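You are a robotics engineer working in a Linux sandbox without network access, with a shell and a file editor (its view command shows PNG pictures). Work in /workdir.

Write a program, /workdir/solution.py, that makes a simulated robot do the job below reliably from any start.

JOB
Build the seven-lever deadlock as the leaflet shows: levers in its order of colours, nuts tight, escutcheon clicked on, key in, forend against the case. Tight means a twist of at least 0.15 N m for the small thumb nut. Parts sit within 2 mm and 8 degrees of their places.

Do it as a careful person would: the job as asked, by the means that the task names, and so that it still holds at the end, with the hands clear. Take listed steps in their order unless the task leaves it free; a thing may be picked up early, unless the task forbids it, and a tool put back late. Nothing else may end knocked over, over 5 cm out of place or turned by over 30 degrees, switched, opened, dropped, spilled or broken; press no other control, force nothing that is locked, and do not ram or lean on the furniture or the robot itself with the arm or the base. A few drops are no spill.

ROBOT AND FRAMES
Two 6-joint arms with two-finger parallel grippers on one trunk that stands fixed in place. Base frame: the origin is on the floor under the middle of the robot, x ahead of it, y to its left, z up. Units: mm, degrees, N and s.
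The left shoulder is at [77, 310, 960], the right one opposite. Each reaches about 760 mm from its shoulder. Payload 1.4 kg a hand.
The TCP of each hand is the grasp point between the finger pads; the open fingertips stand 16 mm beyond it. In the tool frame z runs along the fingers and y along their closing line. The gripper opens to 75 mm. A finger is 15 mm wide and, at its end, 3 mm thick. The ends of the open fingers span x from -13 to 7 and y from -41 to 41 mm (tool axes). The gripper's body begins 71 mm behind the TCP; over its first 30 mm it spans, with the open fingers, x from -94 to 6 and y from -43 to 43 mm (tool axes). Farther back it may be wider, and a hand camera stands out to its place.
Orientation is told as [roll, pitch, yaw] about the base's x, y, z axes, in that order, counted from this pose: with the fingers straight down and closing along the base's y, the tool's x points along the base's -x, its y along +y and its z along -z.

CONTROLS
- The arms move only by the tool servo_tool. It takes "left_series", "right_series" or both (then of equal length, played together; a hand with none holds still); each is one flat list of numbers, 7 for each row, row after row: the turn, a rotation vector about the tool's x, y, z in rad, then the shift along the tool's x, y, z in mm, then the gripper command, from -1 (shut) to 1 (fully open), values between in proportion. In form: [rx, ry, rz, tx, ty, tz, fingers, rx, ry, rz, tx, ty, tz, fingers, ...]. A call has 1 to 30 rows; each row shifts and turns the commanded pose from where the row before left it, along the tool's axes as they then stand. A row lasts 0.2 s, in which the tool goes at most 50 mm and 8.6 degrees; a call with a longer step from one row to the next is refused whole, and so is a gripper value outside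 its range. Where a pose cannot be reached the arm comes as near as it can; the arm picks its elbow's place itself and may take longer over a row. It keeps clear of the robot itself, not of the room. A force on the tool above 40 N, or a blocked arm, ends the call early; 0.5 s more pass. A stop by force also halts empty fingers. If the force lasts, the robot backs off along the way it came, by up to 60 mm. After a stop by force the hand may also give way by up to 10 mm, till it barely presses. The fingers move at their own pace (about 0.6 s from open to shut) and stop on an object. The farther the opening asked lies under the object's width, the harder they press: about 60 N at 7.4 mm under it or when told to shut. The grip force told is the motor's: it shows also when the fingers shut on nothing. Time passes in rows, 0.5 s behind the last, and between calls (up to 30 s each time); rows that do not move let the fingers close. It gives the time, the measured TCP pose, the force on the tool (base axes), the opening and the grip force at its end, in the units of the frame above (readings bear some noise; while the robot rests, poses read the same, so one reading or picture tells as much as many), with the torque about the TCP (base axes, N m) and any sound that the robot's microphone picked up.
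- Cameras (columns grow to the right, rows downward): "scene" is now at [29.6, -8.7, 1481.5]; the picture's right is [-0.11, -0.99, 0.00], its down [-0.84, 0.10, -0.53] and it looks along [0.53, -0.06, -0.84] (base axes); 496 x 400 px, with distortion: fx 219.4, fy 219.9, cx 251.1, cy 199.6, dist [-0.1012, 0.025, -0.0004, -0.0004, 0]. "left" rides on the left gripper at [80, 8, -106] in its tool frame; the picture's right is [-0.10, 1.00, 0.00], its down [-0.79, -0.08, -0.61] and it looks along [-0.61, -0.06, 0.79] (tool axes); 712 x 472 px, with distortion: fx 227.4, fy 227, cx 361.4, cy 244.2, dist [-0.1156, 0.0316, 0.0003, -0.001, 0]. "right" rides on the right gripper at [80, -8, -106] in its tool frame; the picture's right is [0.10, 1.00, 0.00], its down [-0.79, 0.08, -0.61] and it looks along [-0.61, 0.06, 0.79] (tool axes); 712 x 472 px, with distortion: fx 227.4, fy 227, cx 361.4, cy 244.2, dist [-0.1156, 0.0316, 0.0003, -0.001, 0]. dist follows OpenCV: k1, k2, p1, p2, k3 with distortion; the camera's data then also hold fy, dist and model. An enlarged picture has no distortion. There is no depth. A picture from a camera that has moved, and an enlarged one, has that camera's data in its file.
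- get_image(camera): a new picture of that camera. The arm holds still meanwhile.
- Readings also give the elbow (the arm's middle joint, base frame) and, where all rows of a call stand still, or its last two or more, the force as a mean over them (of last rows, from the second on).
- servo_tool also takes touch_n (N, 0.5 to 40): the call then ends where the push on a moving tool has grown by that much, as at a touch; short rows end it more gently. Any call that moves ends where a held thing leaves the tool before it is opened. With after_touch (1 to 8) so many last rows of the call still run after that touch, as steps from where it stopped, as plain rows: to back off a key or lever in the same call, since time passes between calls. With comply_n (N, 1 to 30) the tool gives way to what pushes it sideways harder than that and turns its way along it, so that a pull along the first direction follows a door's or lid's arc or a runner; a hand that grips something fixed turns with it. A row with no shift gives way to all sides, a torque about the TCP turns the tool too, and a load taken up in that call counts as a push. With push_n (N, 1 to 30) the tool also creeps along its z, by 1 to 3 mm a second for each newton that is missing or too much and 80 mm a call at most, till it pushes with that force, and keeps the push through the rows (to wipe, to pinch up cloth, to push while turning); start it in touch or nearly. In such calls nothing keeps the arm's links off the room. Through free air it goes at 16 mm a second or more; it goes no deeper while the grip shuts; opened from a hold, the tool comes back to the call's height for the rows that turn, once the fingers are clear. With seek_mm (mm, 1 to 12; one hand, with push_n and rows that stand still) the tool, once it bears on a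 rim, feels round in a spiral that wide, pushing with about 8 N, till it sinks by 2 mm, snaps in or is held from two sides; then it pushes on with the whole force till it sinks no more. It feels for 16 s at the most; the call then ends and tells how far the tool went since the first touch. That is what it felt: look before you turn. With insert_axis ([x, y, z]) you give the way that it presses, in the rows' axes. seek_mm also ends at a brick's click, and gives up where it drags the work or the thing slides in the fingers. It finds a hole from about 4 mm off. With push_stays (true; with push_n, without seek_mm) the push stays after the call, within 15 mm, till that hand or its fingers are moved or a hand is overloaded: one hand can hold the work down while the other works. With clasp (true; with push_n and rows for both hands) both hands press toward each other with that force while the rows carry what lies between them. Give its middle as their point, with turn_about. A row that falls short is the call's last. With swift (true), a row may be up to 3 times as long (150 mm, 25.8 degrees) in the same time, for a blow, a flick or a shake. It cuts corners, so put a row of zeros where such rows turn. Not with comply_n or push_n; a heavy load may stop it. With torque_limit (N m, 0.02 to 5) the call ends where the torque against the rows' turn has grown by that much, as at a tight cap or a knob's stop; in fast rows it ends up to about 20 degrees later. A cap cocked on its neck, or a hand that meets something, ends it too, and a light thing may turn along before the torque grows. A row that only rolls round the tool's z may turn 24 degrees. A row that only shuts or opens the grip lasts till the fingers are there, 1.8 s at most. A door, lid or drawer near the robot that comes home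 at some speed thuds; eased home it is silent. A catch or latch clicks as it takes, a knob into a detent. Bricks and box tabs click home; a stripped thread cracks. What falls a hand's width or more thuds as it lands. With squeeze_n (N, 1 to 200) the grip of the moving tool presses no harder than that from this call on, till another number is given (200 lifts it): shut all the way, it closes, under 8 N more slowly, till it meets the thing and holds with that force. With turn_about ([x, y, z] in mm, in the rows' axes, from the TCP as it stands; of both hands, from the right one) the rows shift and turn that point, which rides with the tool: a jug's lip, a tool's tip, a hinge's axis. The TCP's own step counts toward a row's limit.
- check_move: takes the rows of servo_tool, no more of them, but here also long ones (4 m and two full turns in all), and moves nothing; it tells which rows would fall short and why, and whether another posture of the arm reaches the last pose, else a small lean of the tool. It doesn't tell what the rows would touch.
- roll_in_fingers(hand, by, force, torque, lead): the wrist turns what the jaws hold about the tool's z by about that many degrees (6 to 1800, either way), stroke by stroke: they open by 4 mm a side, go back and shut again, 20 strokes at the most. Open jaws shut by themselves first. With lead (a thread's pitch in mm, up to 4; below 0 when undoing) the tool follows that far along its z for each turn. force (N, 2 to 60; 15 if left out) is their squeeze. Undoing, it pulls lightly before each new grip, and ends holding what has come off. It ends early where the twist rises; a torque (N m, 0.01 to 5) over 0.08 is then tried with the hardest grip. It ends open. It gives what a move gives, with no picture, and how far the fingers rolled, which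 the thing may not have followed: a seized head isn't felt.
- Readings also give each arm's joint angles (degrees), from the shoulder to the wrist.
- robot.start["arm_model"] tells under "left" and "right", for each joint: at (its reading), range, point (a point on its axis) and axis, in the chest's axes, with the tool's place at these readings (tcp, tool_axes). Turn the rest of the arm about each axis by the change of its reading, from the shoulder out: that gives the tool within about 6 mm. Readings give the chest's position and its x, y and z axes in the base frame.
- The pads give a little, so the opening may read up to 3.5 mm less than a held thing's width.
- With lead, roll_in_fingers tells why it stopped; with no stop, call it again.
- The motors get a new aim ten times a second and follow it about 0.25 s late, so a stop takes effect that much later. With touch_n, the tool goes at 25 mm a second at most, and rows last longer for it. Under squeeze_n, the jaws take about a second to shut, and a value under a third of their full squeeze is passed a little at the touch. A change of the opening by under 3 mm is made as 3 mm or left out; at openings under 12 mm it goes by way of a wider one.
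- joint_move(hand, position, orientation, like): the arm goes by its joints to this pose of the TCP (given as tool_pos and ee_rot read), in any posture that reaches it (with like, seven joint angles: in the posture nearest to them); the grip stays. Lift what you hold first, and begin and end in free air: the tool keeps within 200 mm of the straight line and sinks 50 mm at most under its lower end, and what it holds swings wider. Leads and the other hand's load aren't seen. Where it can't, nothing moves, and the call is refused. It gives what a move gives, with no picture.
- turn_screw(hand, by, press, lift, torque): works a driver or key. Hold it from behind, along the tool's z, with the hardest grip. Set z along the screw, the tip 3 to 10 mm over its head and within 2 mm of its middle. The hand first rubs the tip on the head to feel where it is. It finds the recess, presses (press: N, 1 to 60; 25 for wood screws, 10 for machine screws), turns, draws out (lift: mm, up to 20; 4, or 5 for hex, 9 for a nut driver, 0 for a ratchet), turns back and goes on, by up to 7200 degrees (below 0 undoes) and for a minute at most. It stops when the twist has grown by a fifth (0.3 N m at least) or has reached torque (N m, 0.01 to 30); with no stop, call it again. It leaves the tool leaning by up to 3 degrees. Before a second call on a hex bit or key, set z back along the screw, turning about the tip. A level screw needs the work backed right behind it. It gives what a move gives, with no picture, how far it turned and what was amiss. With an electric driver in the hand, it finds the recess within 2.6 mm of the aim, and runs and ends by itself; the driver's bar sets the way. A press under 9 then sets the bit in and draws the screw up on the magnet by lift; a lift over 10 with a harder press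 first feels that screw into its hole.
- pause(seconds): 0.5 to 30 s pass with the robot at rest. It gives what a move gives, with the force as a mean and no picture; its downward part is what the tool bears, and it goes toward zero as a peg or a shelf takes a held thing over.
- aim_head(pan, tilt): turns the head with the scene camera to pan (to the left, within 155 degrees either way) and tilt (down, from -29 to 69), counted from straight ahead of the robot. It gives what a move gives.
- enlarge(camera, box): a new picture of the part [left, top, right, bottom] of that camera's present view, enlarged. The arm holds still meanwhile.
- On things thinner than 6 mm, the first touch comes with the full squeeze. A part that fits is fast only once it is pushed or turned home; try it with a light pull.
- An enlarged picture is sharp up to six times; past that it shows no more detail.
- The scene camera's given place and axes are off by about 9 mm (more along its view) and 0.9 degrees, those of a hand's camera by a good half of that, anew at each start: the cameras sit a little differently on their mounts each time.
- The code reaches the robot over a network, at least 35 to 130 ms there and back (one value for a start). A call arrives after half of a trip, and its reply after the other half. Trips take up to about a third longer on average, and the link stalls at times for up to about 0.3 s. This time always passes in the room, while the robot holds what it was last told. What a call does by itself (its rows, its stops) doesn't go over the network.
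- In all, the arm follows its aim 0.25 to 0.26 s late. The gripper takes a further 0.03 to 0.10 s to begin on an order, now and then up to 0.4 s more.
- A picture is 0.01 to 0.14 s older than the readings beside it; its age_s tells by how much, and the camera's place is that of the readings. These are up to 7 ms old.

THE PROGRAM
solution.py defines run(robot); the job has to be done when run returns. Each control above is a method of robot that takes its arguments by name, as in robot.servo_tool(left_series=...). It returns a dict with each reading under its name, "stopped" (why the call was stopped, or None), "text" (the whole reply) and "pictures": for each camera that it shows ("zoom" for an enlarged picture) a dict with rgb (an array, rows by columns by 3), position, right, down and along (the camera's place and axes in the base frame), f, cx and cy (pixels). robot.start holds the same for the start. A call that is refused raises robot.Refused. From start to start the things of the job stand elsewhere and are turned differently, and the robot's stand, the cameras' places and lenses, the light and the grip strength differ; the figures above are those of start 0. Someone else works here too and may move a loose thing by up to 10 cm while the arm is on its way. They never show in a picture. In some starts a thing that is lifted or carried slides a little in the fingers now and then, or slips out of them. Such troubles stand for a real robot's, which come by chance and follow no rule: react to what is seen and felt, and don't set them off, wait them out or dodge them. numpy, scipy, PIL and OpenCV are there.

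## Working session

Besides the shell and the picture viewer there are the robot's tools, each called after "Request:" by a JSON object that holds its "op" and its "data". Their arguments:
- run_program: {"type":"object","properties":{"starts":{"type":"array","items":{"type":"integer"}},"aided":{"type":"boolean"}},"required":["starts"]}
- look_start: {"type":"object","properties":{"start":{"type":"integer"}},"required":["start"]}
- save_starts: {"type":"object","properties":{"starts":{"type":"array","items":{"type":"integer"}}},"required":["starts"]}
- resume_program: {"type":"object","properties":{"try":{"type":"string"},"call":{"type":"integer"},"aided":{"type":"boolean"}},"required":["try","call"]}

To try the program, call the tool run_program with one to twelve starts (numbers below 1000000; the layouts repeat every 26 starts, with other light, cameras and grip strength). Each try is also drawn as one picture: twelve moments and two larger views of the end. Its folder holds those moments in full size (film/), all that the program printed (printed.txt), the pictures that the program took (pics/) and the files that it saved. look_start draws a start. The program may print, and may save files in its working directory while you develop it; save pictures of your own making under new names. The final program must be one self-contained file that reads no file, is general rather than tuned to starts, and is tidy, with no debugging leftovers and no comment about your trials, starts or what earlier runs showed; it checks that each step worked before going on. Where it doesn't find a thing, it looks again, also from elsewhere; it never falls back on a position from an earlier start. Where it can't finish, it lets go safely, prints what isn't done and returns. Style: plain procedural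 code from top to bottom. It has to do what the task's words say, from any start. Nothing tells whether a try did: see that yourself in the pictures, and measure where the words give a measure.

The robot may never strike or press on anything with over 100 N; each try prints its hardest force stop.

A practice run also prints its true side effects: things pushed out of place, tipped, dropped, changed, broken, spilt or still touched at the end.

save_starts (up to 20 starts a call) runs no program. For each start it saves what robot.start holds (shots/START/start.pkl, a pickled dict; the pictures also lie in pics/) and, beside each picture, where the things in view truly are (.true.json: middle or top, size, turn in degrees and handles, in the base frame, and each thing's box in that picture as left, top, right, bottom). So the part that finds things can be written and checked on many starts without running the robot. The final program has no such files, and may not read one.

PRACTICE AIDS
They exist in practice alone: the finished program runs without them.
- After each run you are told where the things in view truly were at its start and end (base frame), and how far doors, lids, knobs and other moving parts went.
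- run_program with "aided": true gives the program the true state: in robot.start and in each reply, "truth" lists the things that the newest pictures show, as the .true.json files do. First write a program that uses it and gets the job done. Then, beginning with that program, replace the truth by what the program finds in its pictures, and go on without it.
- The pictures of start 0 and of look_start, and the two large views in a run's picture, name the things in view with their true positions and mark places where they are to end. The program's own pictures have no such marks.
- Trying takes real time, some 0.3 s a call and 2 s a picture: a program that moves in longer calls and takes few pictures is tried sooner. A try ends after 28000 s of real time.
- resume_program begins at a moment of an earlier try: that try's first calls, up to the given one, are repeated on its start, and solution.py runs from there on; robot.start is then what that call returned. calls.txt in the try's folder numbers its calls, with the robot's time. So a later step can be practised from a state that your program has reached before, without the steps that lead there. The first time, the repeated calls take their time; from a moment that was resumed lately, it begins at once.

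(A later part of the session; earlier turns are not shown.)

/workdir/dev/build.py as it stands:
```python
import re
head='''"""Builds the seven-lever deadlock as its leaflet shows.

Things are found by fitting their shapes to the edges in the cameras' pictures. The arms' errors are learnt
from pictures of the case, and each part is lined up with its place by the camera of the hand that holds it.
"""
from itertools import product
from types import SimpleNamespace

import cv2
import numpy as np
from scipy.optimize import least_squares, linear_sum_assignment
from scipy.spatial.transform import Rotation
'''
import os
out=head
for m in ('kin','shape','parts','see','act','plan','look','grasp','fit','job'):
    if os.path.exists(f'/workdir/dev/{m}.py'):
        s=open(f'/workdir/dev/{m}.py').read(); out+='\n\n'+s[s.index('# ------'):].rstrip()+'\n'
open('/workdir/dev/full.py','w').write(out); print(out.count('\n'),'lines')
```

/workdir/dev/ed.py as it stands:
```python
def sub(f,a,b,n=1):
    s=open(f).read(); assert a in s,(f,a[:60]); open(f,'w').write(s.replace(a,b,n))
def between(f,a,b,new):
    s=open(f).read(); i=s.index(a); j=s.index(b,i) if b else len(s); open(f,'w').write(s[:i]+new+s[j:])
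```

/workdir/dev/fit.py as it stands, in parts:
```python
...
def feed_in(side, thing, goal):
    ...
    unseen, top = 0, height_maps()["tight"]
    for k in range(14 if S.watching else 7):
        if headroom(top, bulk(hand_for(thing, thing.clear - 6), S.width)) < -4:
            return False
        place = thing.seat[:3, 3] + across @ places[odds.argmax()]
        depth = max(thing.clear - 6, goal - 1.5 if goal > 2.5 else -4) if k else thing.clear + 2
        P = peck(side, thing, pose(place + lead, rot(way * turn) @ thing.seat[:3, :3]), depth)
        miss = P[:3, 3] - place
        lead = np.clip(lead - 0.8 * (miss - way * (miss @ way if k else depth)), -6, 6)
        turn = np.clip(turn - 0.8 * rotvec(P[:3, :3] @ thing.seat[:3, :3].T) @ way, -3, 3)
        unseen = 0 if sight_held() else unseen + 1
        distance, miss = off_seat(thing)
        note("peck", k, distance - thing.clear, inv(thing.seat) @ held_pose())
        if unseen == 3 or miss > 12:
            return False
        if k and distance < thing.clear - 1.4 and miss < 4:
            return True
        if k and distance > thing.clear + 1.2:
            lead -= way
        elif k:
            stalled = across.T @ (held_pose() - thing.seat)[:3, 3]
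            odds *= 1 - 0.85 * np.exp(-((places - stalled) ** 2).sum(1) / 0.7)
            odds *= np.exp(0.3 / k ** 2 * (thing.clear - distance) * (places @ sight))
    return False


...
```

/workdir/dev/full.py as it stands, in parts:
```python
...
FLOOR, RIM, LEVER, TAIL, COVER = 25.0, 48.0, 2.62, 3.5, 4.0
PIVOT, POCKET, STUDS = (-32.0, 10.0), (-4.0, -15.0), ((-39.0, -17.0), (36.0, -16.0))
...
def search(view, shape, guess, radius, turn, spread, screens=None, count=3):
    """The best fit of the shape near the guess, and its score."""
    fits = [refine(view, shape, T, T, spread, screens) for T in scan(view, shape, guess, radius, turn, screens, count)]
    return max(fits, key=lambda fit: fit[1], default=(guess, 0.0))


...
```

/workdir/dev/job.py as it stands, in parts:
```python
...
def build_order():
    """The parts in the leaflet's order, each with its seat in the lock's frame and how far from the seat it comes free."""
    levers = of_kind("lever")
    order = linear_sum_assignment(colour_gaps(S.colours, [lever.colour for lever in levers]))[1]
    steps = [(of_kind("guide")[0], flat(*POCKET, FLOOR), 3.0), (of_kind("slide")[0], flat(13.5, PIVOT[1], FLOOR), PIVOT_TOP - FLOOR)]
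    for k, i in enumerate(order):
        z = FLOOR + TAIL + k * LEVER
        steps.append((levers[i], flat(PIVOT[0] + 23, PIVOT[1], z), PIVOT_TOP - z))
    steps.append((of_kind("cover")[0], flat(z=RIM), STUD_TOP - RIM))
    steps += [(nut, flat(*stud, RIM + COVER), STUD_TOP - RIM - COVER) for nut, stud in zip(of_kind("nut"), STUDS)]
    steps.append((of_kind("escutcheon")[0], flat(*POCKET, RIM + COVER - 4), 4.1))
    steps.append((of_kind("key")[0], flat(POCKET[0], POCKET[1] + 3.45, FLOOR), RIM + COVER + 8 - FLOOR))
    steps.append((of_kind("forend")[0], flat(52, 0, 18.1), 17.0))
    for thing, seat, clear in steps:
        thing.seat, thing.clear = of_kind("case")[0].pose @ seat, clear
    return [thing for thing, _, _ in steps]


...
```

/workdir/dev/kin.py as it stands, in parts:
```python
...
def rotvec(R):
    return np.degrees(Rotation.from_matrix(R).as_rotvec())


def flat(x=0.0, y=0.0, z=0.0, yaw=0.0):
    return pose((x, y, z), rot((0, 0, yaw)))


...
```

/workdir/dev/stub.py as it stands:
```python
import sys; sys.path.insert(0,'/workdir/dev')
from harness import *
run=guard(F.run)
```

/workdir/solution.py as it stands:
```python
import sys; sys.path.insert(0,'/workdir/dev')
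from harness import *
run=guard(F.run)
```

```bash
cd /workdir/dev; for s in 30 45 31 33 35; do echo == $s; awk '/plan escutcheon/{p=1} /CHECKPOINT escutcheon/{p=0} p' ../runs/057_start$s/log.txt | grep -E " (plan|peck|watch|sink|before|seated) " | cut -d' ' -f1,3- | cut -c1-120; done
```

```text
== 30
533 v131 plan escutcheon right [1.3 -0.0 23.1|-179.3 0.0 15.7] 1.40 0.00 44.60 None
538 v132 plan escutcheon right [-0.0 -1.3 23.1|-122.0 122.0 10.7] 0.40 0.00 39.60 None
549 v134 watch left 70 (0.23 [400.0 281.6 880.0|98.6 108.2 -35.9])
555 v138 peck 0 -0.48 [0.1 -1.4 3.6|-0.1 -0.4 0.3]
558 v140 peck 1 -0.58 [0.3 -0.4 3.5|-0.3 -0.3 -0.1]
561 v142 peck 2 -0.63 [-0.7 0.2 3.5|-0.1 -0.1 0.1]
564 v144 peck 3 -0.59 [0.1 1.5 3.5|0.0 0.0 0.1]
567 v146 peck 4 -0.56 [0.2 1.2 3.5|0.1 0.0 -0.2]
570 v148 peck 5 -0.52 [0.1 -1.2 3.6|-0.1 -0.1 0.2]
573 v150 peck 6 -0.57 [1.2 -0.3 3.5|-0.2 -0.2 -0.1]
576 v152 peck 7 -0.71 [-0.4 -0.2 3.4|-0.3 0.0 0.3]
579 v154 peck 8 -0.50 [0.8 0.8 3.6|-0.1 0.0 -0.3]
582 v156 peck 9 -0.47 [0.7 0.9 3.6|-0.1 -0.1 0.3]
585 v158 peck 10 -0.66 [-0.7 0.4 3.4|-0.2 -0.1 -0.0]
588 v160 peck 11 -0.53 [-0.5 3.0 3.6|-0.1 0.2 -0.0]
591 v162 peck 12 -0.56 [0.7 0.5 3.5|-0.1 -0.3 0.3]
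594 v164 peck 13 -0.61 [-1.0 1.9 3.5|-0.2 -0.4 -0.2]
600 v168 peck 0 2.11 [2.1 0.6 6.2|-0.0 -0.1 0.1]
603 v170 peck 1 -0.62 [0.1 0.8 3.5|-0.0 0.0 0.0]
606 v172 peck 2 -0.46 [0.5 0.9 3.6|-0.1 0.0 -0.1]
609 v174 peck 3 -0.56 [-0.1 -0.4 3.5|0.0 0.0 -0.2]
612 v176 peck 4 -0.61 [-0.4 1.6 3.5|0.2 -0.0 0.2]
615 v178 peck 5 -0.59 [2.5 -0.5 3.5|-0.4 -0.3 0.1]
618 v180 peck 6 -0.61 [-1.2 0.8 3.5|0.2 0.2 0.4]
621 v182 peck 7 -0.61 [0.4 1.0 3.5|0.2 -0.0 -0.5]
624 v184 peck 8 -0.54 [-0.7 -0.4 3.6|0.1 0.1 0.1]
627 v186 peck 9 -0.53 [1.1 -0.2 3.6|-0.2 -0.1 -0.2]
630 v188 peck 10 -0.63 [-0.1 0.8 3.5|0.2 -0.1 0.3]
633 v190 peck 11 -0.68 [0.0 -0.6 3.4|-0.4 -0.2 0.0]
636 v192 peck 12 -0.60 [0.8 -1.1 3.5|-0.2 -0.4 -0.1]
639 v194 peck 13 -0.57 [-1.2 0.9 3.5|-0.0 -0.2 0.1]
645 v198 peck 0 -0.52 [2.5 2.8 3.6|-0.0 0.0 -0.2]
648 v200 peck 1 -0.48 [0.8 0.3 3.6|0.1 -0.1 -0.0]
651 v202 peck 2 -2.97 [-0.1 0.2 1.1|-0.2 -0.0 -0.0]
651 v202 before release 0 (1.13 0.26)
656 v203 seated escutcheon 0.69 0.69 [0.2 0.6 1.0|1.1 0.0 0.7]
667 v205 seated escutcheon 0.67 0.67 [0.1 0.0 0.3|0.9 -0.1 0.8]
== 45
551 v138 plan escutcheon right [3.7 -0.0 23.2|-176.1 0.0 37.4] 2.12 1.37 44.60 None
562 v140 watch left 80 (0.27 [460.0 275.1 940.0|110.7 131.8 -9.7])
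568 v144 peck 0 3.85 [-1.3 -1.3 8.0|0.4 -0.1 0.2]
571 v146 peck 1 -0.03 [0.4 -0.8 4.1|0.2 -0.4 -0.1]
574 v148 peck 2 -0.25 [-0.2 0.2 3.9|-0.1 0.0 0.2]
577 v150 peck 3 -0.06 [0.8 0.3 4.0|0.4 -0.2 -0.2]
580 v152 peck 4 -0.07 [0.3 -2.2 4.0|-0.1 -0.5 -0.4]
583 v154 peck 5 -0.35 [-0.7 0.2 3.8|-0.2 0.2 0.4]
586 v156 peck 6 -0.33 [-1.3 -0.2 3.8|0.2 0.8 -0.2]
589 v158 peck 7 -0.30 [0.9 -0.3 3.8|0.1 0.2 0.2]
592 v160 peck 8 -0.47 [-1.3 -1.3 3.6|-0.2 0.3 0.2]
595 v162 peck 9 -0.24 [0.9 0.1 3.9|-0.1 -0.6 -0.4]
598 v164 peck 10 -0.15 [0.6 -1.3 3.9|-0.2 -0.5 0.0]
601 v166 peck 11 -0.40 [-0.4 -0.6 3.7|0.1 0.5 0.1]
604 v168 peck 12 -0.43 [1.2 -0.4 3.7|-0.2 0.4 -0.3]
607 v170 peck 13 -0.50 [-0.8 1.0 3.6|-0.2 0.2 0.5]
613 v174 peck 0 0.03 [1.1 -2.6 4.1|-0.1 -0.5 0.2]
616 v176 peck 1 -2.57 [0.1 0.5 1.5|0.3 0.1 -0.3]
617 v176 sink 0 1.53 1.25 0.27 (-5.00 -2.20 1.20)
617 v176 before release 0 (1.25 0.27)
622 v177 seated escutcheon 0.61 0.61 [-0.5 0.2 0.9|-0.3 1.0 -0.0]
633 v179 seated escutcheon 0.60 0.60 [0.0 0.2 -0.1|0.4 0.3 0.1]
== 31
626 v142 plan escutcheon right [0.0 -0.4 22.5|127.3 127.3 0.0] 0.00 inf 39.60 [330.0 90.0 740.0|-0.0 -0.0 -150.0]
631 v143 plan escutcheon right [-0.0 -3.7 23.2|-114.0 114.0 24.2] 1.12 1.04 39.60 None
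639 v145 watch left 35 (0.24 [400.0 391.8 880.0|84.5 117.3 -30.8])
645 v149 peck 0 -0.83 [-1.1 -2.4 3.3|0.5 0.0 0.4]
648 v151 peck 1 -0.93 [-0.5 -0.9 3.2|0.1 -0.0 0.1]
651 v153 peck 2 -0.81 [-0.1 -0.8 3.3|-0.1 0.1 -0.2]
654 v155 peck 3 -0.81 [0.2 2.0 3.3|0.7 0.1 -0.2]
657 v157 peck 4 -0.81 [1.3 -0.2 3.3|0.4 -0.2 -0.2]
660 v159 peck 5 -0.86 [-0.9 -0.1 3.2|-0.2 0.1 -0.1]
663 v161 peck 6 -0.78 [0.5 0.7 3.3|0.1 -0.4 0.1]
666 v163 peck 7 -0.74 [0.6 0.6 3.4|0.2 -0.1 -0.3]
669 v165 peck 8 -0.73 [0.7 0.3 3.4|0.1 -0.4 0.1]
672 v167 peck 9 -0.76 [0.7 -0.1 3.3|0.3 -0.4 -0.4]
675 v169 peck 10 -0.75 [-0.6 2.1 3.4|0.7 0.1 2.4]
678 v171 peck 11 -3.09 [-0.7 0.4 1.0|0.1 0.2 -0.6]
678 v171 before release 0 (1.01 0.90)
683 v172 seated escutcheon 0.72 0.72 [-0.5 0.5 1.1|0.6 0.3 -0.6]
696 v174 seated escutcheon 0.71 0.71 [-0.6 0.1 0.8|0.0 0.5 -0.9]
== 33
525 v134 plan escutcheon right [0.0 0.4 22.5|127.3 -127.3 -0.0] 0.00 0.00 39.60 None
527 v135 plan escutcheon right [-0.4 0.0 22.5|180.0 -0.0 0.0] 1.00 0.00 44.60 None
536 v137 watch left 40 (0.32 [340.0 286.1 880.0|108.2 117.7 -24.0])
542 v141 peck 0 -0.42 [-0.6 -1.1 3.7|-0.1 -0.8 0.2]
545 v143 peck 1 -0.56 [-0.3 1.1 3.5|-0.1 -0.1 0.2]
548 v145 peck 2 -0.56 [0.4 -0.3 3.5|-0.1 -0.0 0.2]
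551 v147 peck 3 -0.62 [0.1 -0.6 3.5|-0.4 -0.2 -0.2]
554 v149 peck 4 -0.61 [-0.3 0.6 3.5|-0.0 0.1 0.1]
557 v151 peck 5 -0.63 [-2.4 -0.2 3.5|-0.2 0.2 -0.3]
560 v153 peck 6 -0.52 [-0.8 -0.3 3.6|-0.1 0.2 0.1]
563 v155 peck 7 -2.99 [0.1 -0.2 1.1|-0.2 0.1 0.1]
563 v155 before release 0 (1.11 0.19)
568 v156 seated escutcheon 0.74 0.74 [-0.2 -0.2 1.1|-0.0 0.9 -0.2]
579 v158 seated escutcheon 0.74 0.74 [0.2 -0.1 0.4|0.5 0.1 0.3]
== 35
575 v148 plan escutcheon right [-0.0 3.7 23.2|114.0 114.0 -24.2] 1.12 inf 39.60 [390.0 -30.0 740.0|0.0 0.0 45.0]
597 v150 plan escutcheon right [-0.0 -2.5 23.3|-118.1 118.1 17.7] 0.68 0.00 39.60 None
607 v152 watch left 48 (0.23 [460.0 273.2 880.0|102.1 105.6 -37.2])
613 v156 peck 0 0.25 [-0.5 -1.8 4.3|-0.3 -0.2 0.2]
616 v158 peck 1 -0.48 [-0.5 0.8 3.6|-0.1 0.0 0.1]
619 v160 peck 2 -0.48 [-0.3 -0.5 3.6|-0.3 -0.1 -0.1]
622 v162 peck 3 -0.54 [1.2 -0.1 3.6|0.0 0.1 0.0]
625 v164 peck 4 -0.44 [0.6 -0.7 3.7|-0.4 0.1 -0.3]
628 v166 peck 5 -0.60 [-1.0 0.2 3.5|-0.4 0.1 -0.1]
631 v168 peck 6 -0.46 [-1.2 -0.3 3.6|0.2 0.2 0.1]
634 v170 peck 7 -2.97 [0.0 0.5 1.1|-0.1 -0.1 -0.2]
634 v170 before release 0 (1.13 0.55)
639 v171 seated escutcheon 0.62 0.62 [0.1 0.6 0.9|0.5 0.3 0.3]
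653 v173 seated escutcheon 0.50 0.50 [0.6 0.5 0.1|0.4 -0.2 0.1]
```

```bash
cd /workdir/dev; cat parts.py
```

```text
from shape import *

# ---------------------------------------------------------------- the kit
# Each part's frame lies under its middle, with the axes that it has in the lock.
# The lock's frame lies on the table under the case: x runs toward the bolt, y toward the levers.
TABLE = 740.0
FLOOR, RIM, LEVER, TAIL, COVER = 25.0, 48.0, 2.62, 3.5, 4.0
PIVOT, POCKET, STUDS = (-32.0, 10.0), (-4.0, -15.0), ((-39.0, -17.0), (36.0, -16.0))
PIVOT_TOP, STUD_TOP = 51.4, 63.1
KEYHOLE = keyhole(3.4, 6.55, 3.3, -7.2)
SHEET = rect(-210, 210, 0, 297)
PANEL_X, PANEL_Y, PANEL_W, PANEL_H = -200.7, 8.6, 66.9, 86.0
BELLIES = ((1.2, 6.5), (2.1, 7.5), (2.9, 9.0), (3.6, 10.3), (4.3, 11.0))


def upright(shape):
    """Stands a shape that was drawn lying down on edge: its x, y and z become y, z and x."""
    return placed(shape, pose(R=[[0, 0, 1], [1, 0, 0], [0, 1, 0]]))


def case_shape():
    x, y = POCKET
    wall = [(-50, -29), (-47.24, -29), (-47.24, 26.24), (47.24, 26.24), (47.24, 23.57), (50, 23.57), (50, 29), (-50, 29)]
    return join(cushion(-65.9, 43.4, -51.27, 51.27, -0.5, 7.6, 2.15),
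                *[solid(circle(-56.24, side * 41.12, 12, 6, -7.5), 7, 11.36) for side in (-1, 1)],
                block(-41.87, 31.84, -38.6, -29.35, 7, 28.9), block(-41.87, 31.84, 29.35, 38.6, 7, 28.9),
                block(-46, 37.5, -28.1, 28.1, 7, 21.8), block(-50, 50, -29, 29, 21.8, FLOOR),
                solid(wall, FLOOR, 47.6), block(-47.24, 47.24, -29, -26.24, FLOOR, 33.5), block(47.24, 50, -29, -3.4, FLOOR, 47.6),
                solid(rect(x - 10, x + 10, y - 11.1, y + 11.1), FLOOR, FLOOR + 3, [rect(x - 8.55, x + 8.55, y - 9.5, y + 9.5)]),
                pin(*PIVOT, 6, FLOOR, PIVOT_TOP, 4.16, 1.92), upright(pin(-16.8, 35.5, 4, 50, 59, 2.4, 1.6)),
                *[solid(circle(*stud, 9.07), FLOOR, RIM) for stud in STUDS], *[pin(*stud, 5, RIM, STUD_TOP, 3, 1.2) for stud in STUDS])


def lever_shape(cut):
    depth, half = BELLIES[cut]
    belly = [(5 + half * t, -12 + depth * (1 - t * t)) for t in np.linspace(-1, 1, 7)]
    edge = [(-31, 5.8), (-31, -5.8), (-25, -9), (-14, -12), *belly, (30, -12), (31, -10.5), (31, 9), (27, 12), (-14, 12), (-25, 9)]
    low, high = 0.95 * (cut - 2) - 2, 0.95 * (cut - 2) + 2
    gate = [(3.8, -4), (9.6, -4), (9.6, low), (14, low), (14, -4), (19.8, -4), (19.8, 4), (14, 4), (14, high), (9.6, high), (9.6, 4), (3.8, 4)]
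    return solid(edge, 0, LEVER, [circle(-23, 0, 6.5), gate])


def slide_shape():
    tail = [(-53.5, -10), (-22.6, -10), (-22.6, -6), (-12.3, -6), (-12.3, -10), (22.75, -10), (22.75, 10), (-53.5, 10)]
    stump = [(z, rect(-5.5 - r, -5.5 + r, -r, r)) for z, r in ((TAIL, 2.43), (20.8, 2.43), (22.4, 1.45))]
    return join(solid(tail, 0, TAIL, [rect(-49, -35.45, -3.5, 3.5)]), loft(stump), block(22.75, 53.5, -12.85, 12.85, 0, 13.3))


def cover_shape():
    x, y = POCKET
    holes = [circle(*PIVOT, 6.6), rect(x - 7.4, x + 7.4, y - 9.85, y + 9.85), *[circle(*stud, 5.8) for stud in STUDS]]
    return solid(rect(-50, 50, -29, 29, 2), 0, COVER, holes)


def key_shape():
    bow = circle(0, 0, 2, 32) * (12.8, 10.9) + (0, 58.8)
    return join(solid(circle(0, 0, 5.5), 0, 48), block(-1.2, 1.2, -9.4, -2.5, 0.8, 17), solid(circle(0, 0, 7.9), 36.7, 39.2),
                upright(solid(bow, -1.85, 1.85, [circle(0, 62.6, 7.6)])))


def forend_shape():
    holes = [rect(-3.5, 23.5, 6, 21.5), circle(-17, 17, 6.2), circle(-37, 17, 4.8), circle(37, 17, 4.8)]
    return upright(solid(rect(-44, 44, 0, 34, 3), -2, 2, holes))


def leaflet_shape():
    """The leaflet's sheet, in its own plane, with the lines between its panels."""
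    xs, ys = PANEL_X + PANEL_W * np.arange(7), PANEL_Y + PANEL_H * np.arange(4)
    lines = [[(xs[0], y), (xs[-1], y)] for y in ys] + [[(x, ys[int(k in (3, 5))]), (x, ys[-1])] for k, x in enumerate(xs)]
    lines += list(zip(SHEET, np.roll(SHEET, -1, 0)))
    strips = [np.c_[rect(-210, 210, y, y + 9), np.full(4, -0.5)] for y in range(0, 297, 9)]
    return {"quads": np.array(strips), "ends": np.pad(np.array(lines), ((0, 0), (0, 0), (0, 1))),
            "sides": np.tile([(0, 0, 1.0), (0, 0, -1.0)], (len(lines), 1, 1))}


def finger_shape():
    levels = ((-48, -66, 6.5, 1.5, 23), (-32, -46, 6.5, 1.0, 16.2), (-10.6, -27.8, 6.5, 0.2, 7.2), (7, -12.9, 6.5, 0, 3.85),
              (15.16, -5.6, 6.16, 0, 2.5), (16, -3.05, 5, 0.64, 2.3))
    return loft([(z, rect(back, front, inner, outer)) for z, back, front, inner, outer in levels], foot=False)


def fingers(opening):
    """Both fingers in the tool's frame."""
    one = placed(SHAPES["finger"], flat(y=opening / 2))
    other = placed(one, np.diag([1.0, -1, 1, 1]))
    return {**join(one, {**other, "quads": other["quads"][:, ::-1]}), "crease": -2}


def socket(outline, height, hole):
    """A stand with a hole that a part stands in; only its outer edges are sought in pictures."""
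    hollow = join(solid(outline, -6, 0), solid(outline, 0, height, [hole]))
    return {**solid(outline, -6, height), "quads": hollow["quads"]}


def resting(kind, turn):
    """A part's pose, turned so, on a level top with its middle over the origin."""
    points = apply(pose(R=rot(turn)), SHAPES[kind]["quads"]).reshape(-1, 3)
    return pose(-np.r_[points[:, :2].min(0) / 2 + points[:, :2].max(0) / 2, points[:, 2].min()], rot(turn))


SHAPES = {
    "case": case_shape(),
    "leaflet": leaflet_shape(),
    "guide": solid(rect(-8.11, 8.11, -9.12, 9.12, 2), 0, 22.5, [keyhole(3.52, 6.56, 3.3, -7)]),
    "slide": slide_shape(),
    "lever": lever_shape(2),
    "cover": cover_shape(),
    "nut": join(loft([(2.75, circle(0, 0, 20.3, 48)), (11, circle(0, 0, 19.95, 48))], [circle(0, 0, 5.4)]), solid(circle(0, 0, 12), 0, 2.75)),
    "escutcheon": join(solid(rect(-10.8, 10.8, -13.3, 13.3, 6.7), 4, 12, [KEYHOLE]), solid(rect(-7, 7, -9.3, 9.3, 1.5), 0, 4, [KEYHOLE])),
    "key": key_shape(),
    "forend": forend_shape(),
    "finger": finger_shape(),
}
# The turns in which a part may come to lie when it falls, and all its rests: upright, and turned so.
SIDES = [(90, 0, 0), (-90, 0, 0), (0, 90, 0), (0, -90, 0)]
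TUMBLES = {
    "guide": SIDES,
    "slide": [*SIDES[:2], (142, 0, 0), (-142, 0, 0), (179.5, 0, -13.8)],
    "lever": [(180, 0, 0), *SIDES[:2]],
    "cover": [(180, 0, 0)],
    "nut": [SIDES[0], (180, 0, 0)],
    "escutcheon": [*SIDES, (180, 0, 0)],
    "key": [*SIDES[2:], (87, 0, 0)],
    "forend": SIDES[2:],
}
RESTS = {kind: [np.eye(4)] + [resting(kind, turn) for turn in turns] for kind, turns in TUMBLES.items()}
# What some of the parts rest on at first, in the part's frame, and how high it holds them.
STANDS = {
    "lever": (18.0, plain(join(block(-29, 29, -31, 31, -18, -8), block(-20, -14, -31, 31, -8, 0), block(14, 20, -31, 31, -8, 0)))),
    "cover": (18.0, join(block(-35, 35, -27, 27, -18, -8), block(-35, 35, -17.9, -12.1, -8, 0), block(-35, 35, 12.1, 17.9, -8, 0))),
    "key": (6.0, socket(rect(-30, 30, -31.5, 24.5), 21.7, keyhole(0, 7, 3.6, -10.5))),
    "forend": (6.0, socket(rect(-22, 22, -52, 52), 7.8, rect(-5, 5, -48, 48))),
}
# Flat outlines by which each kind is searched for on the whole top.
MARKS = {
    "case": SHAPES["case"],
    "guide": solid(rect(-8, 8, -9, 9, 2), 21.5, 22, [keyhole(3.5, 6.5, 3.3, -7)]),
    "slide": solid(rect(-53.5, 22.75, -10, 10), 3, TAIL, [rect(-49, -35.5, -3.5, 3.5)]),
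    "lever": SHAPES["lever"],
    "cover": STANDS["cover"][1],
    "nut": solid(circle(0, 0, 20), 10.5, 11, [circle(0, 0, 5.4)]),
    "escutcheon": solid(rect(-10.8, 10.8, -13.3, 13.3, 6.7), 11.5, 12, [KEYHOLE]),
    "key": block(-30, 30, -31.5, 24.5, 21.2, 21.7),
    "forend": block(-22, 22, -52, 52, 7.3, 7.8),
}
# The guide stands loose in its pocket: the fingers keep out of this room round it.
GUIDE_ROOM = block(-10, 10, -11, 11, 0, 23.3)
# The wall at the bench's left end, with a margin for the arm, in the lock's frame.
WALL = block(-900, -620, -600, 600, 0, 700)
# The trunk that carries the arms, and the head's mast.
TRUNK_X, TRUNK_Z = 166.0, 893.0
ROBOT = plain(join(block(-100, TRUNK_X, -410, 410, 800, TRUNK_Z), block(-100, 70, -50, 50, 893, 1300)))
```

```bash
cd /workdir/dev; cat > e3.py <<'E'
import glob,re,numpy as np,sys
np.set_printoptions(precision=2,suppress=True,linewidth=200)
from collections import defaultdict
D=defaultdict(list)
for r in sorted(glob.glob('/workdir/runs/0[4-9]*_start*')):
    try: L=open(r+'/log.txt').read().split('\n')
    except: continue
    kind=None; seq=[]
    for l in L:
        w=l.split()
        if len(w)<5: continue
        if w[3]=='plan': kind=w[4]; side=w[5]; seq=[]
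        if w[3]=='peck':
            m=re.search(r'\[(.*)\|(.*)\]',l); seq.append([int(w[4])]+[float(x) for x in (m[1]+' '+m[2]).split()])
        if w[3]=='before' and seq: D[kind].append((r.split('/')[-1],side,np.array(seq))); seq=[]
for k,v in D.items():
    n=np.array([len(s) for _,_,s in v]); last=np.array([s[-1,1:] for _,_,s in v])
    print(k,len(v),'pecks mean',n.mean().round(1),'max',sorted(n)[-6:],'last mean',last.mean(0),'sd',last.std(0))
for r,side,s in D['escutcheon']:
    d=s[:-1][s[:-1,0]>0][:,1:3]-s[-1,1:3]; d=d[np.argsort(np.abs(d).max(1))][:3]
    print(r,side,len(s),s[-1,1:],'closest misses',d.round(1).tolist())
E
python3 e3.py
```

```text
slide 24 pecks mean 2.2 max [np.int64(2), np.int64(2), np.int64(3), np.int64(3), np.int64(4), np.int64(4)] last mean [-0.13 -0.18 21.4   0.01  0.05  0.07] sd [0.54 0.33 1.63 0.29 0.32 0.17]
escutcheon 21 pecks mean 6.5 max [np.int64(7), np.int64(8), np.int64(8), np.int64(12), np.int64(16), np.int64(31)] last mean [-0.01  0.36  1.28  0.1  -0.08  0.01] sd [0.38 0.39 0.41 0.22 0.27 0.22]
forend 18 pecks mean 2.1 max [np.int64(2), np.int64(2), np.int64(2), np.int64(2), np.int64(3), np.int64(3)] last mean [11.69  0.03 -0.14 -0.09 -0.21  0.04] sd [1.2  0.35 0.38 0.21 0.13 0.2 ]
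key 22 pecks mean 3.0 max [np.int64(2), np.int64(2), np.int64(3), np.int64(6), np.int64(8), np.int64(13)] last mean [ 0.13  0.1  30.26 -0.28  0.   -0.07] sd [0.74 0.52 1.69 1.42 0.38 0.36]
guide 22 pecks mean 2.4 max [np.int64(3), np.int64(3), np.int64(3), np.int64(3), np.int64(3), np.int64(4)] last mean [ 0.01  0.05 -0.49 -0.01  0.05  0.02] sd [0.43 0.43 0.44 0.18 0.13 0.13]
lever 152 pecks mean 2.3 max [np.int64(4), np.int64(4), np.int64(4), np.int64(4), np.int64(4), np.int64(7)] last mean [-0.    0.03 10.47  0.31  0.06  0.02] sd [0.25 0.38 5.03 0.38 0.18 0.19]
cover 21 pecks mean 2.6 max [np.int64(2), np.int64(3), np.int64(3), np.int64(3), np.int64(5), np.int64(9)] last mean [-0.14  0.03  9.84 -0.03  0.03  0.02] sd [0.42 0.33 1.54 0.28 0.26 0.16]
nut 42 pecks mean 2.2 max [np.int64(3), np.int64(3), np.int64(3), np.int64(3), np.int64(4), np.int64(4)] last mean [-0.07  0.03  7.04 -0.07  0.08  0.02] sd [0.42 0.36 1.59 0.2  0.25 0.17]
048_start4 left 4 [ 0.2  0.5  1.1  0.1 -0.2  0.2] closest misses [[0.2, 0.7], [-0.8, -1.6]]
052_start53 right 2 [-0.6  0.4  1.1 -0.1 -0.5  0.1] closest misses []
052_start57 right 5 [-0.8  1.1  1.   0.2 -0.1  0.2] closest misses [[0.6, -1.4], [0.6, -1.6], [-0.2, -2.1]]
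052_start58 right 3 [0.1 0.7 2.6 0.1 0.3 0.3] closest misses [[-0.6, -1.0]]
052_start59 right 7 [ 0.2 -0.1  1.4 -0.1 -0.5  0.2] closest misses [[0.3, -0.2], [0.5, -0.3], [-1.6, 1.0]]
052_start60 right 4 [-0.2  0.5  1.  -0.1  0.1 -0.2] closest misses [[0.8, -0.3], [-0.6, -1.9]]
052_start62 right 2 [-0.6 -0.3  1.1  0.1  0.1  0.2] closest misses []
052_start63 right 2 [ 0.4  0.7  1.3  0.4 -0.2  0.2] closest misses []
052_start65 right 6 [ 0.5 -0.3  1.2  0.4 -0.1  0. ] closest misses [[-0.8, 0.1], [-0.4, 0.9], [0.9, 0.5]]
052_start66 right 3 [ 0.5  0.3  1.3  0.2 -0.9  0.2] closest misses [[-1.8, 1.1]]
052_start68 right 5 [ 0.3 -0.2  1.3  0.3 -0.  -0.2] closest misses [[0.4, 0.6], [-0.8, 0.3], [-0.6, 1.0]]
057_start26 right 3 [ 0.   0.3  1.   0.4 -0.1  0.1] closest misses [[-1.6, -0.6]]
057_start30 right 31 [-0.1  0.2  1.1 -0.2 -0.  -0. ] closest misses [[-0.3, -0.4], [-0.6, 0.0], [-0.6, 0.2]]
057_start31 right 12 [-0.7  0.4  1.   0.1  0.2 -0.6] closest misses [[-0.2, -0.5], [1.2, 0.3], [0.6, -1.2]]
057_start33 right 8 [ 0.1 -0.2  1.1 -0.2  0.1  0.1] closest misses [[0.3, -0.1], [0.0, -0.4], [-0.4, 0.8]]
057_start35 right 8 [ 0.   0.5  1.1 -0.1 -0.1 -0.2] closest misses [[-0.5, 0.3], [-0.3, -1.0], [-1.0, -0.3]]
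057_start39 right 5 [0.1 0.9 0.8 0.4 0.  0.1] closest misses [[0.1, 0.3], [-0.6, -1.0], [0.6, -2.5]]
057_start41 right 5 [ 0.1  0.5  2.2 -0.1 -0.1 -0.1] closest misses [[-0.4, 0.2], [-0.6, 0.1], [-1.7, 0.0]]
057_start44 right 2 [-0.2  0.9  1.1  0.2  0.3  0.1] closest misses []
057_start45 right 16 [ 0.1  0.5  1.5  0.3  0.1 -0.3] closest misses [[-0.3, -0.3], [0.7, -0.2], [-0.8, -0.3]]
057_start80 right 4 [ 0.4  0.2  1.6 -0.3 -0.1 -0.2] closest misses [[0.0, -0.7], [-0.7, 0.0]]
```

```bash
cd /workdir/dev; cat act.py
```

```text
from itertools import product
from types import SimpleNamespace
from parts import *
from see import *

# ---------------------------------------------------------------- working the robot
STIFFNESS = np.array([80.0, 80, 80, 10, 10, 10])    # N m for each radian that a joint is off its aim
FRICTION = np.array([0.14, 0.38, 0.32, 0.25, 0.18, 0.26])    # degrees by which a joint trails its aim
MOST_SAG = np.array([20.0, 20, 20, 4, 4, 4])    # mm and degrees by which the hand may be aimed beyond its goal
S = SimpleNamespace()    # all that is known: the last readings, the arms, the things


class Stuck(Exception):
    """The job cannot go on."""


class Slipped(Exception):
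    """The held part has left the fingers."""


def command(control, **args):
    reply = getattr(S.robot, control)(**args)
    S.now.update(reply)
    S.clicks += "click" in reply["text"] or "snap" in reply["text"]
    return reply


def read_joints(side):
    return inverse(side, read_pose(S.now, side))


def joints(side):
    """The arm's true joint angles."""
    return read_joints(side) + S.arms[side].offset


def hand(side):
    return forward(side, joints(side))


def camera(side):
    return hand(side) @ S.arms[side].mount


def aim_for(side, q):
    """The aim at which the arm comes to rest with the true joint angles q: joint angles as read, and a shift and turn on top of them."""
    arm = S.arms[side]
    return np.r_[np.clip(q - arm.offset, Q_LOW, Q_HIGH), arm.sag]


def aim_pose(side, aim):
    T = forward(side, aim[:6])
    return pose(T[:3, 3] + aim[6:9], rot(aim[9:]) @ T[:3, :3])


def learn_sag(side, q, gain):
    """Corrects later aims by how far the arm has come to rest from the joint angles q."""
    arm, A, B = S.arms[side], hand(side), forward(side, q)
    arm.sag = np.clip(arm.sag + gain * np.r_[B[:3, 3] - A[:3, 3], rotvec(B[:3, :3] @ A[:3, :3].T)], -MOST_SAG, MOST_SAG)


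def anchor(side):
    """Sets the arm's aim afresh, near where it is."""
    arm = S.arms[side]
    arm.aim = aim_for(side, joints(side))
    T = aim_pose(side, arm.aim)
    turn = Rotation.from_matrix(T[:3, :3] @ FINGERS_DOWN).as_euler("xyz", degrees=True)
    try:
        command("joint_move", hand=side, position=T[:3, 3].tolist(), orientation=turn.tolist(), like=S.now[side + "_joint angles"])
    except S.robot.Refused:
        arm.aim = np.r_[read_joints(side), np.zeros(6)]


def steps(side, a, b):
    """Poses from the aim a to the aim b, none farther from the last than a row can go."""
    mm, degrees = gap(aim_pose(side, a), aim_pose(side, b))
    if mm < 45 and degrees < 8 and abs(b - a)[:6].max() < 12:
        return [aim_pose(side, b)]
    return steps(side, a, (a + b) / 2) + steps(side, (a + b) / 2, b)


def send(side, aims, **options):
    """Plays aims as rows; False where the arm was stopped or fell short."""
    arm = S.arms[side]
    rows, last, C = [], arm.aim, aim_pose(side, arm.aim)
    for aim in aims:
        for T in steps(side, last, aim):
            D, C = inv(C) @ T, T
            rows.append([*np.radians(rotvec(D[:3, :3])), *D[:3, 3], arm.opening / 37.5 - 1])
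        last = aim
    for k in range(0, len(rows), 30):
        reply = command("servo_tool", **{side + "_series": np.ravel(rows[k:k + 30]).tolist()}, **options)
        gone = S.held is not None and ("left the tool" in reply["text"] or reply[S.working + "_opening"] < 0.4 * S.width)
        if gone or reply["stopped"] or "out of reach" in reply["text"]:
            arm.aim, arm.lost = np.r_[read_joints(side), np.zeros(6)], True
            if gone:
                raise Slipped
            return False
    arm.aim = last
    return True


def glide(side, goals, free=True, extra=0.0):
    """Leads the arm through true joint angles, aiming ahead of them by the joints' friction and sag, and by extra.

    False where it was stopped, or was held back on a way that should be free.
    """
    arm = S.arms[side]
    q, aims = joints(side), []
    for goal, more in zip(goals, np.broadcast_to(extra, (len(goals), 6))):
        arm.way = np.clip(arm.way + (goal - q) / 0.04, -1, 1)
        aims.append(aim_for(side, goal + arm.way * FRICTION + more))
        q = goal
    done = send(side, aims)
    if done and free:
        if gap(hand(side), forward(side, q))[0] > 18:
            send(side, [aim_for(side, joints(side))] * 2)
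            arm.lost = True
            return False
        learn_sag(side, q, 0.45)
    return done


def eased(n):
    return 0.5 - 0.5 * np.cos(np.pi * np.arange(1, n + 1) / n)


def line(side, A, B, pace):
    """Joint angles along a straight way, about pace mm a row."""
    mm, degrees = gap(A, B)
    return [inverse(side, blend(A, B, s)) for s in eased(int(max(mm / pace, degrees / 4)) + 2)]


def settle(side, T):
    """Brings the hand to T from close by, with a fading shake that frees the joints from their friction."""
    arm, goal = S.arms[side], inverse(side, T)
    shake = [FRICTION * (1, 1, -1, 1, 1, 1) * size * (-1) ** k for k, size in enumerate(np.linspace(2.3, 0.7, 8)) for _ in range(2)]
    arm.way = np.zeros(6)
    done = send(side, [aim_for(side, goal + step) for step in (*shake, 0)])
    if done:
        learn_sag(side, goal, 0.7)
    return done


def move(side, T, pace=8.0, within=None):
    """Moves the hand straight to T, and corrects till it is within so many mm."""
    if gap(hand(side), T)[0] > 4 or within is None:
        if not glide(side, line(side, hand(side), T, pace)):
            return False
    for _ in range(3):
        if within is None or gap(hand(side), T)[0] < within:
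            break
        if not settle(side, T):
            return False
    return True


def set_jaws(side, opening, squeeze=200.0):
    arm = S.arms[side]
    arm.opening = float(np.clip(opening, 0, 75))
    send(side, [arm.aim], squeeze_n=squeeze)
    return S.now[side + "_opening"]


def load_angles(side, force, point=None):
    """How far the joints' aims must lie beyond them for the hand to press with that force (N) at that point."""
    T = hand(side)
    moment = np.zeros(3) if point is None else np.cross(point - T[:3, 3], force)
    return np.degrees(jacobian(side, joints(side)).T @ np.r_[force, moment] / 1000 / STIFFNESS)


def lens_pixels(name, P):
    """Where points (camera frame) lie in a camera's plain picture."""
    lens = S.lenses[name]
    xy = np.clip(P[:, :2] / np.maximum(P[:, 2:], 10), -2, 2)
    r2 = (xy ** 2).sum(1, keepdims=True)
    return xy * (1 + lens["dist"][0] * r2 + lens["dist"][1] * r2 ** 2) * lens["f"] + (lens["cx"], lens["cy"])


def enlarge(name, low, high):
    """An enlarged picture that holds the pixels from low to high."""
    size = S.lenses[name]["size"]
    half = size * np.clip(((high - low) / size).max(), 1 / 6, 1) / 2
    mid = np.clip((low + high) / 2, half, size - half)
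    return command("enlarge", camera=name, box=[int(v) for v in (*(mid - half), *(mid + half))])["pictures"]["zoom"]


def eye(name):
    """The true pose of a camera."""
    return S.head if name == "scene" else camera(name)


def look(name, points):
    """An enlarged view round the points (base frame)."""
    uv = lens_pixels(name, apply(inv(eye(name)), points))
    uv = np.clip(uv, 0, S.lenses[name]["size"])
    return {**make_view(enlarge(name, uv.min(0), uv.max(0))), "pose": eye(name), "name": name}


def corners(shape, T, margin=0.0):
    points = np.concatenate([shape["quads"].reshape(-1, 3), shape["ends"].reshape(-1, 3)])
    low, high = points.min(0) - margin, points.max(0) + margin
    return apply(T, [np.where([k & 1, k & 2, k & 4], high, low) for k in range(8)])
```

```bash
cd /workdir/dev; cat > e4.py <<'E'
import numpy as np
rng=np.random.default_rng(0)
places = np.mgrid[-3:3.1:0.2, -3:3.1:0.2].reshape(2, -1).T
def sim(bias,kern,gain,prior,half=0.35,noise=0.45,sd=0.35,N=600,cut=.85):
    out=[]
    for _ in range(N):
        c=np.array([0,bias])+sd*rng.standard_t(5,2)*.8; n=0; ok=False; a=rng.uniform(0,6.3); sight=np.array([np.cos(a),np.sin(a)])
        for att in range(9):
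            off=rng.normal(0,1.5,2); lead=np.zeros(2); odds=np.exp(-np.hypot(places@sight/prior[0],places@(sight[1],-sight[0])/prior[1]))
            for k in range(14):
                n+=1; p=places[odds.argmax()]; off+=rng.normal(0,.15,2); x=p+lead+off+rng.normal(0,noise,2); m=x+rng.normal(0,.15,2)
                lead-=gain(k)*(m-p)
                if k and np.abs(x-c).max()<half: ok=True; break
                if k: odds*=1-cut*np.exp(-((places-m)**2).sum(1)/kern)
            if ok: break
        out.append(n)
    out=np.array(out); return f'mean {out.mean():.1f} p90 {np.percentile(out,90):.0f} p99 {np.percentile(out,99):.0f} >42: {(out>42).mean():.3f}'
for half in (.3,.45):
  print(half,'now',sim(.36,.7,lambda k:.8,(.6,.4),half))
  for kern in (.7,.35,.2):
    for nm,g in (('.8',lambda k:.8),('dec',lambda k:max(.8/(1+.3*k),.35))):
        print(kern,nm,sim(0,kern,g,(.6,.4),half))
E
python3 e4.py
```

```text
0.3 now mean 20.1 p90 46 p99 126 >42: 0.113
0.7 .8 mean 16.5 p90 35 p99 89 >42: 0.072
0.7 dec mean 15.4 p90 34 p99 88 >42: 0.073
0.35 .8 mean 14.2 p90 30 p99 82 >42: 0.048
0.35 dec mean 14.1 p90 31 p99 84 >42: 0.048
0.2 .8 mean 12.9 p90 26 p99 88 >42: 0.048
0.2 dec mean 10.9 p90 22 p99 72 >42: 0.023
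0.45 now mean 7.4 p90 17 p99 39 >42: 0.010
0.7 .8 mean 6.9 p90 16 p99 36 >42: 0.008
0.7 dec mean 6.5 p90 16 p99 27 >42: 0.003
0.35 .8 mean 6.8 p90 13 p99 30 >42: 0.008
0.35 dec mean 5.6 p90 10 p99 23 >42: 0.002
0.2 .8 mean 5.9 p90 11 p99 26 >42: 0.002
0.2 dec mean 6.9 p90 11 p99 97 >42: 0.012
```

```bash
cd /workdir/dev; cat > e.py <<'E'
from ed import *
sub('fit.py','''        lead = np.clip(lead - 0.8 * (miss - way * (miss @ way if k else depth)), -6, 6)
        turn = np.clip(turn - 0.8 * rotvec(''','''        gain = 0.8 if k < 3 else 0.5
        lead = np.clip(lead - gain * (miss - way * (miss @ way if k else depth)), -6, 6)
        turn = np.clip(turn - gain * rotvec(''')
sub('fit.py','''.sum(1) / 0.7)''','''.sum(1) / (0.4 if thing.kind == "escutcheon" else 0.7))''')
sub('job.py','''flat(*POCKET, RIM + COVER - 4)''','''flat(POCKET[0], POCKET[1] + 0.3, RIM + COVER - 4)''')
E
python3 e.py && python3 build.py && cp stub.py ../solution.py
```

```text
2416 lines
```

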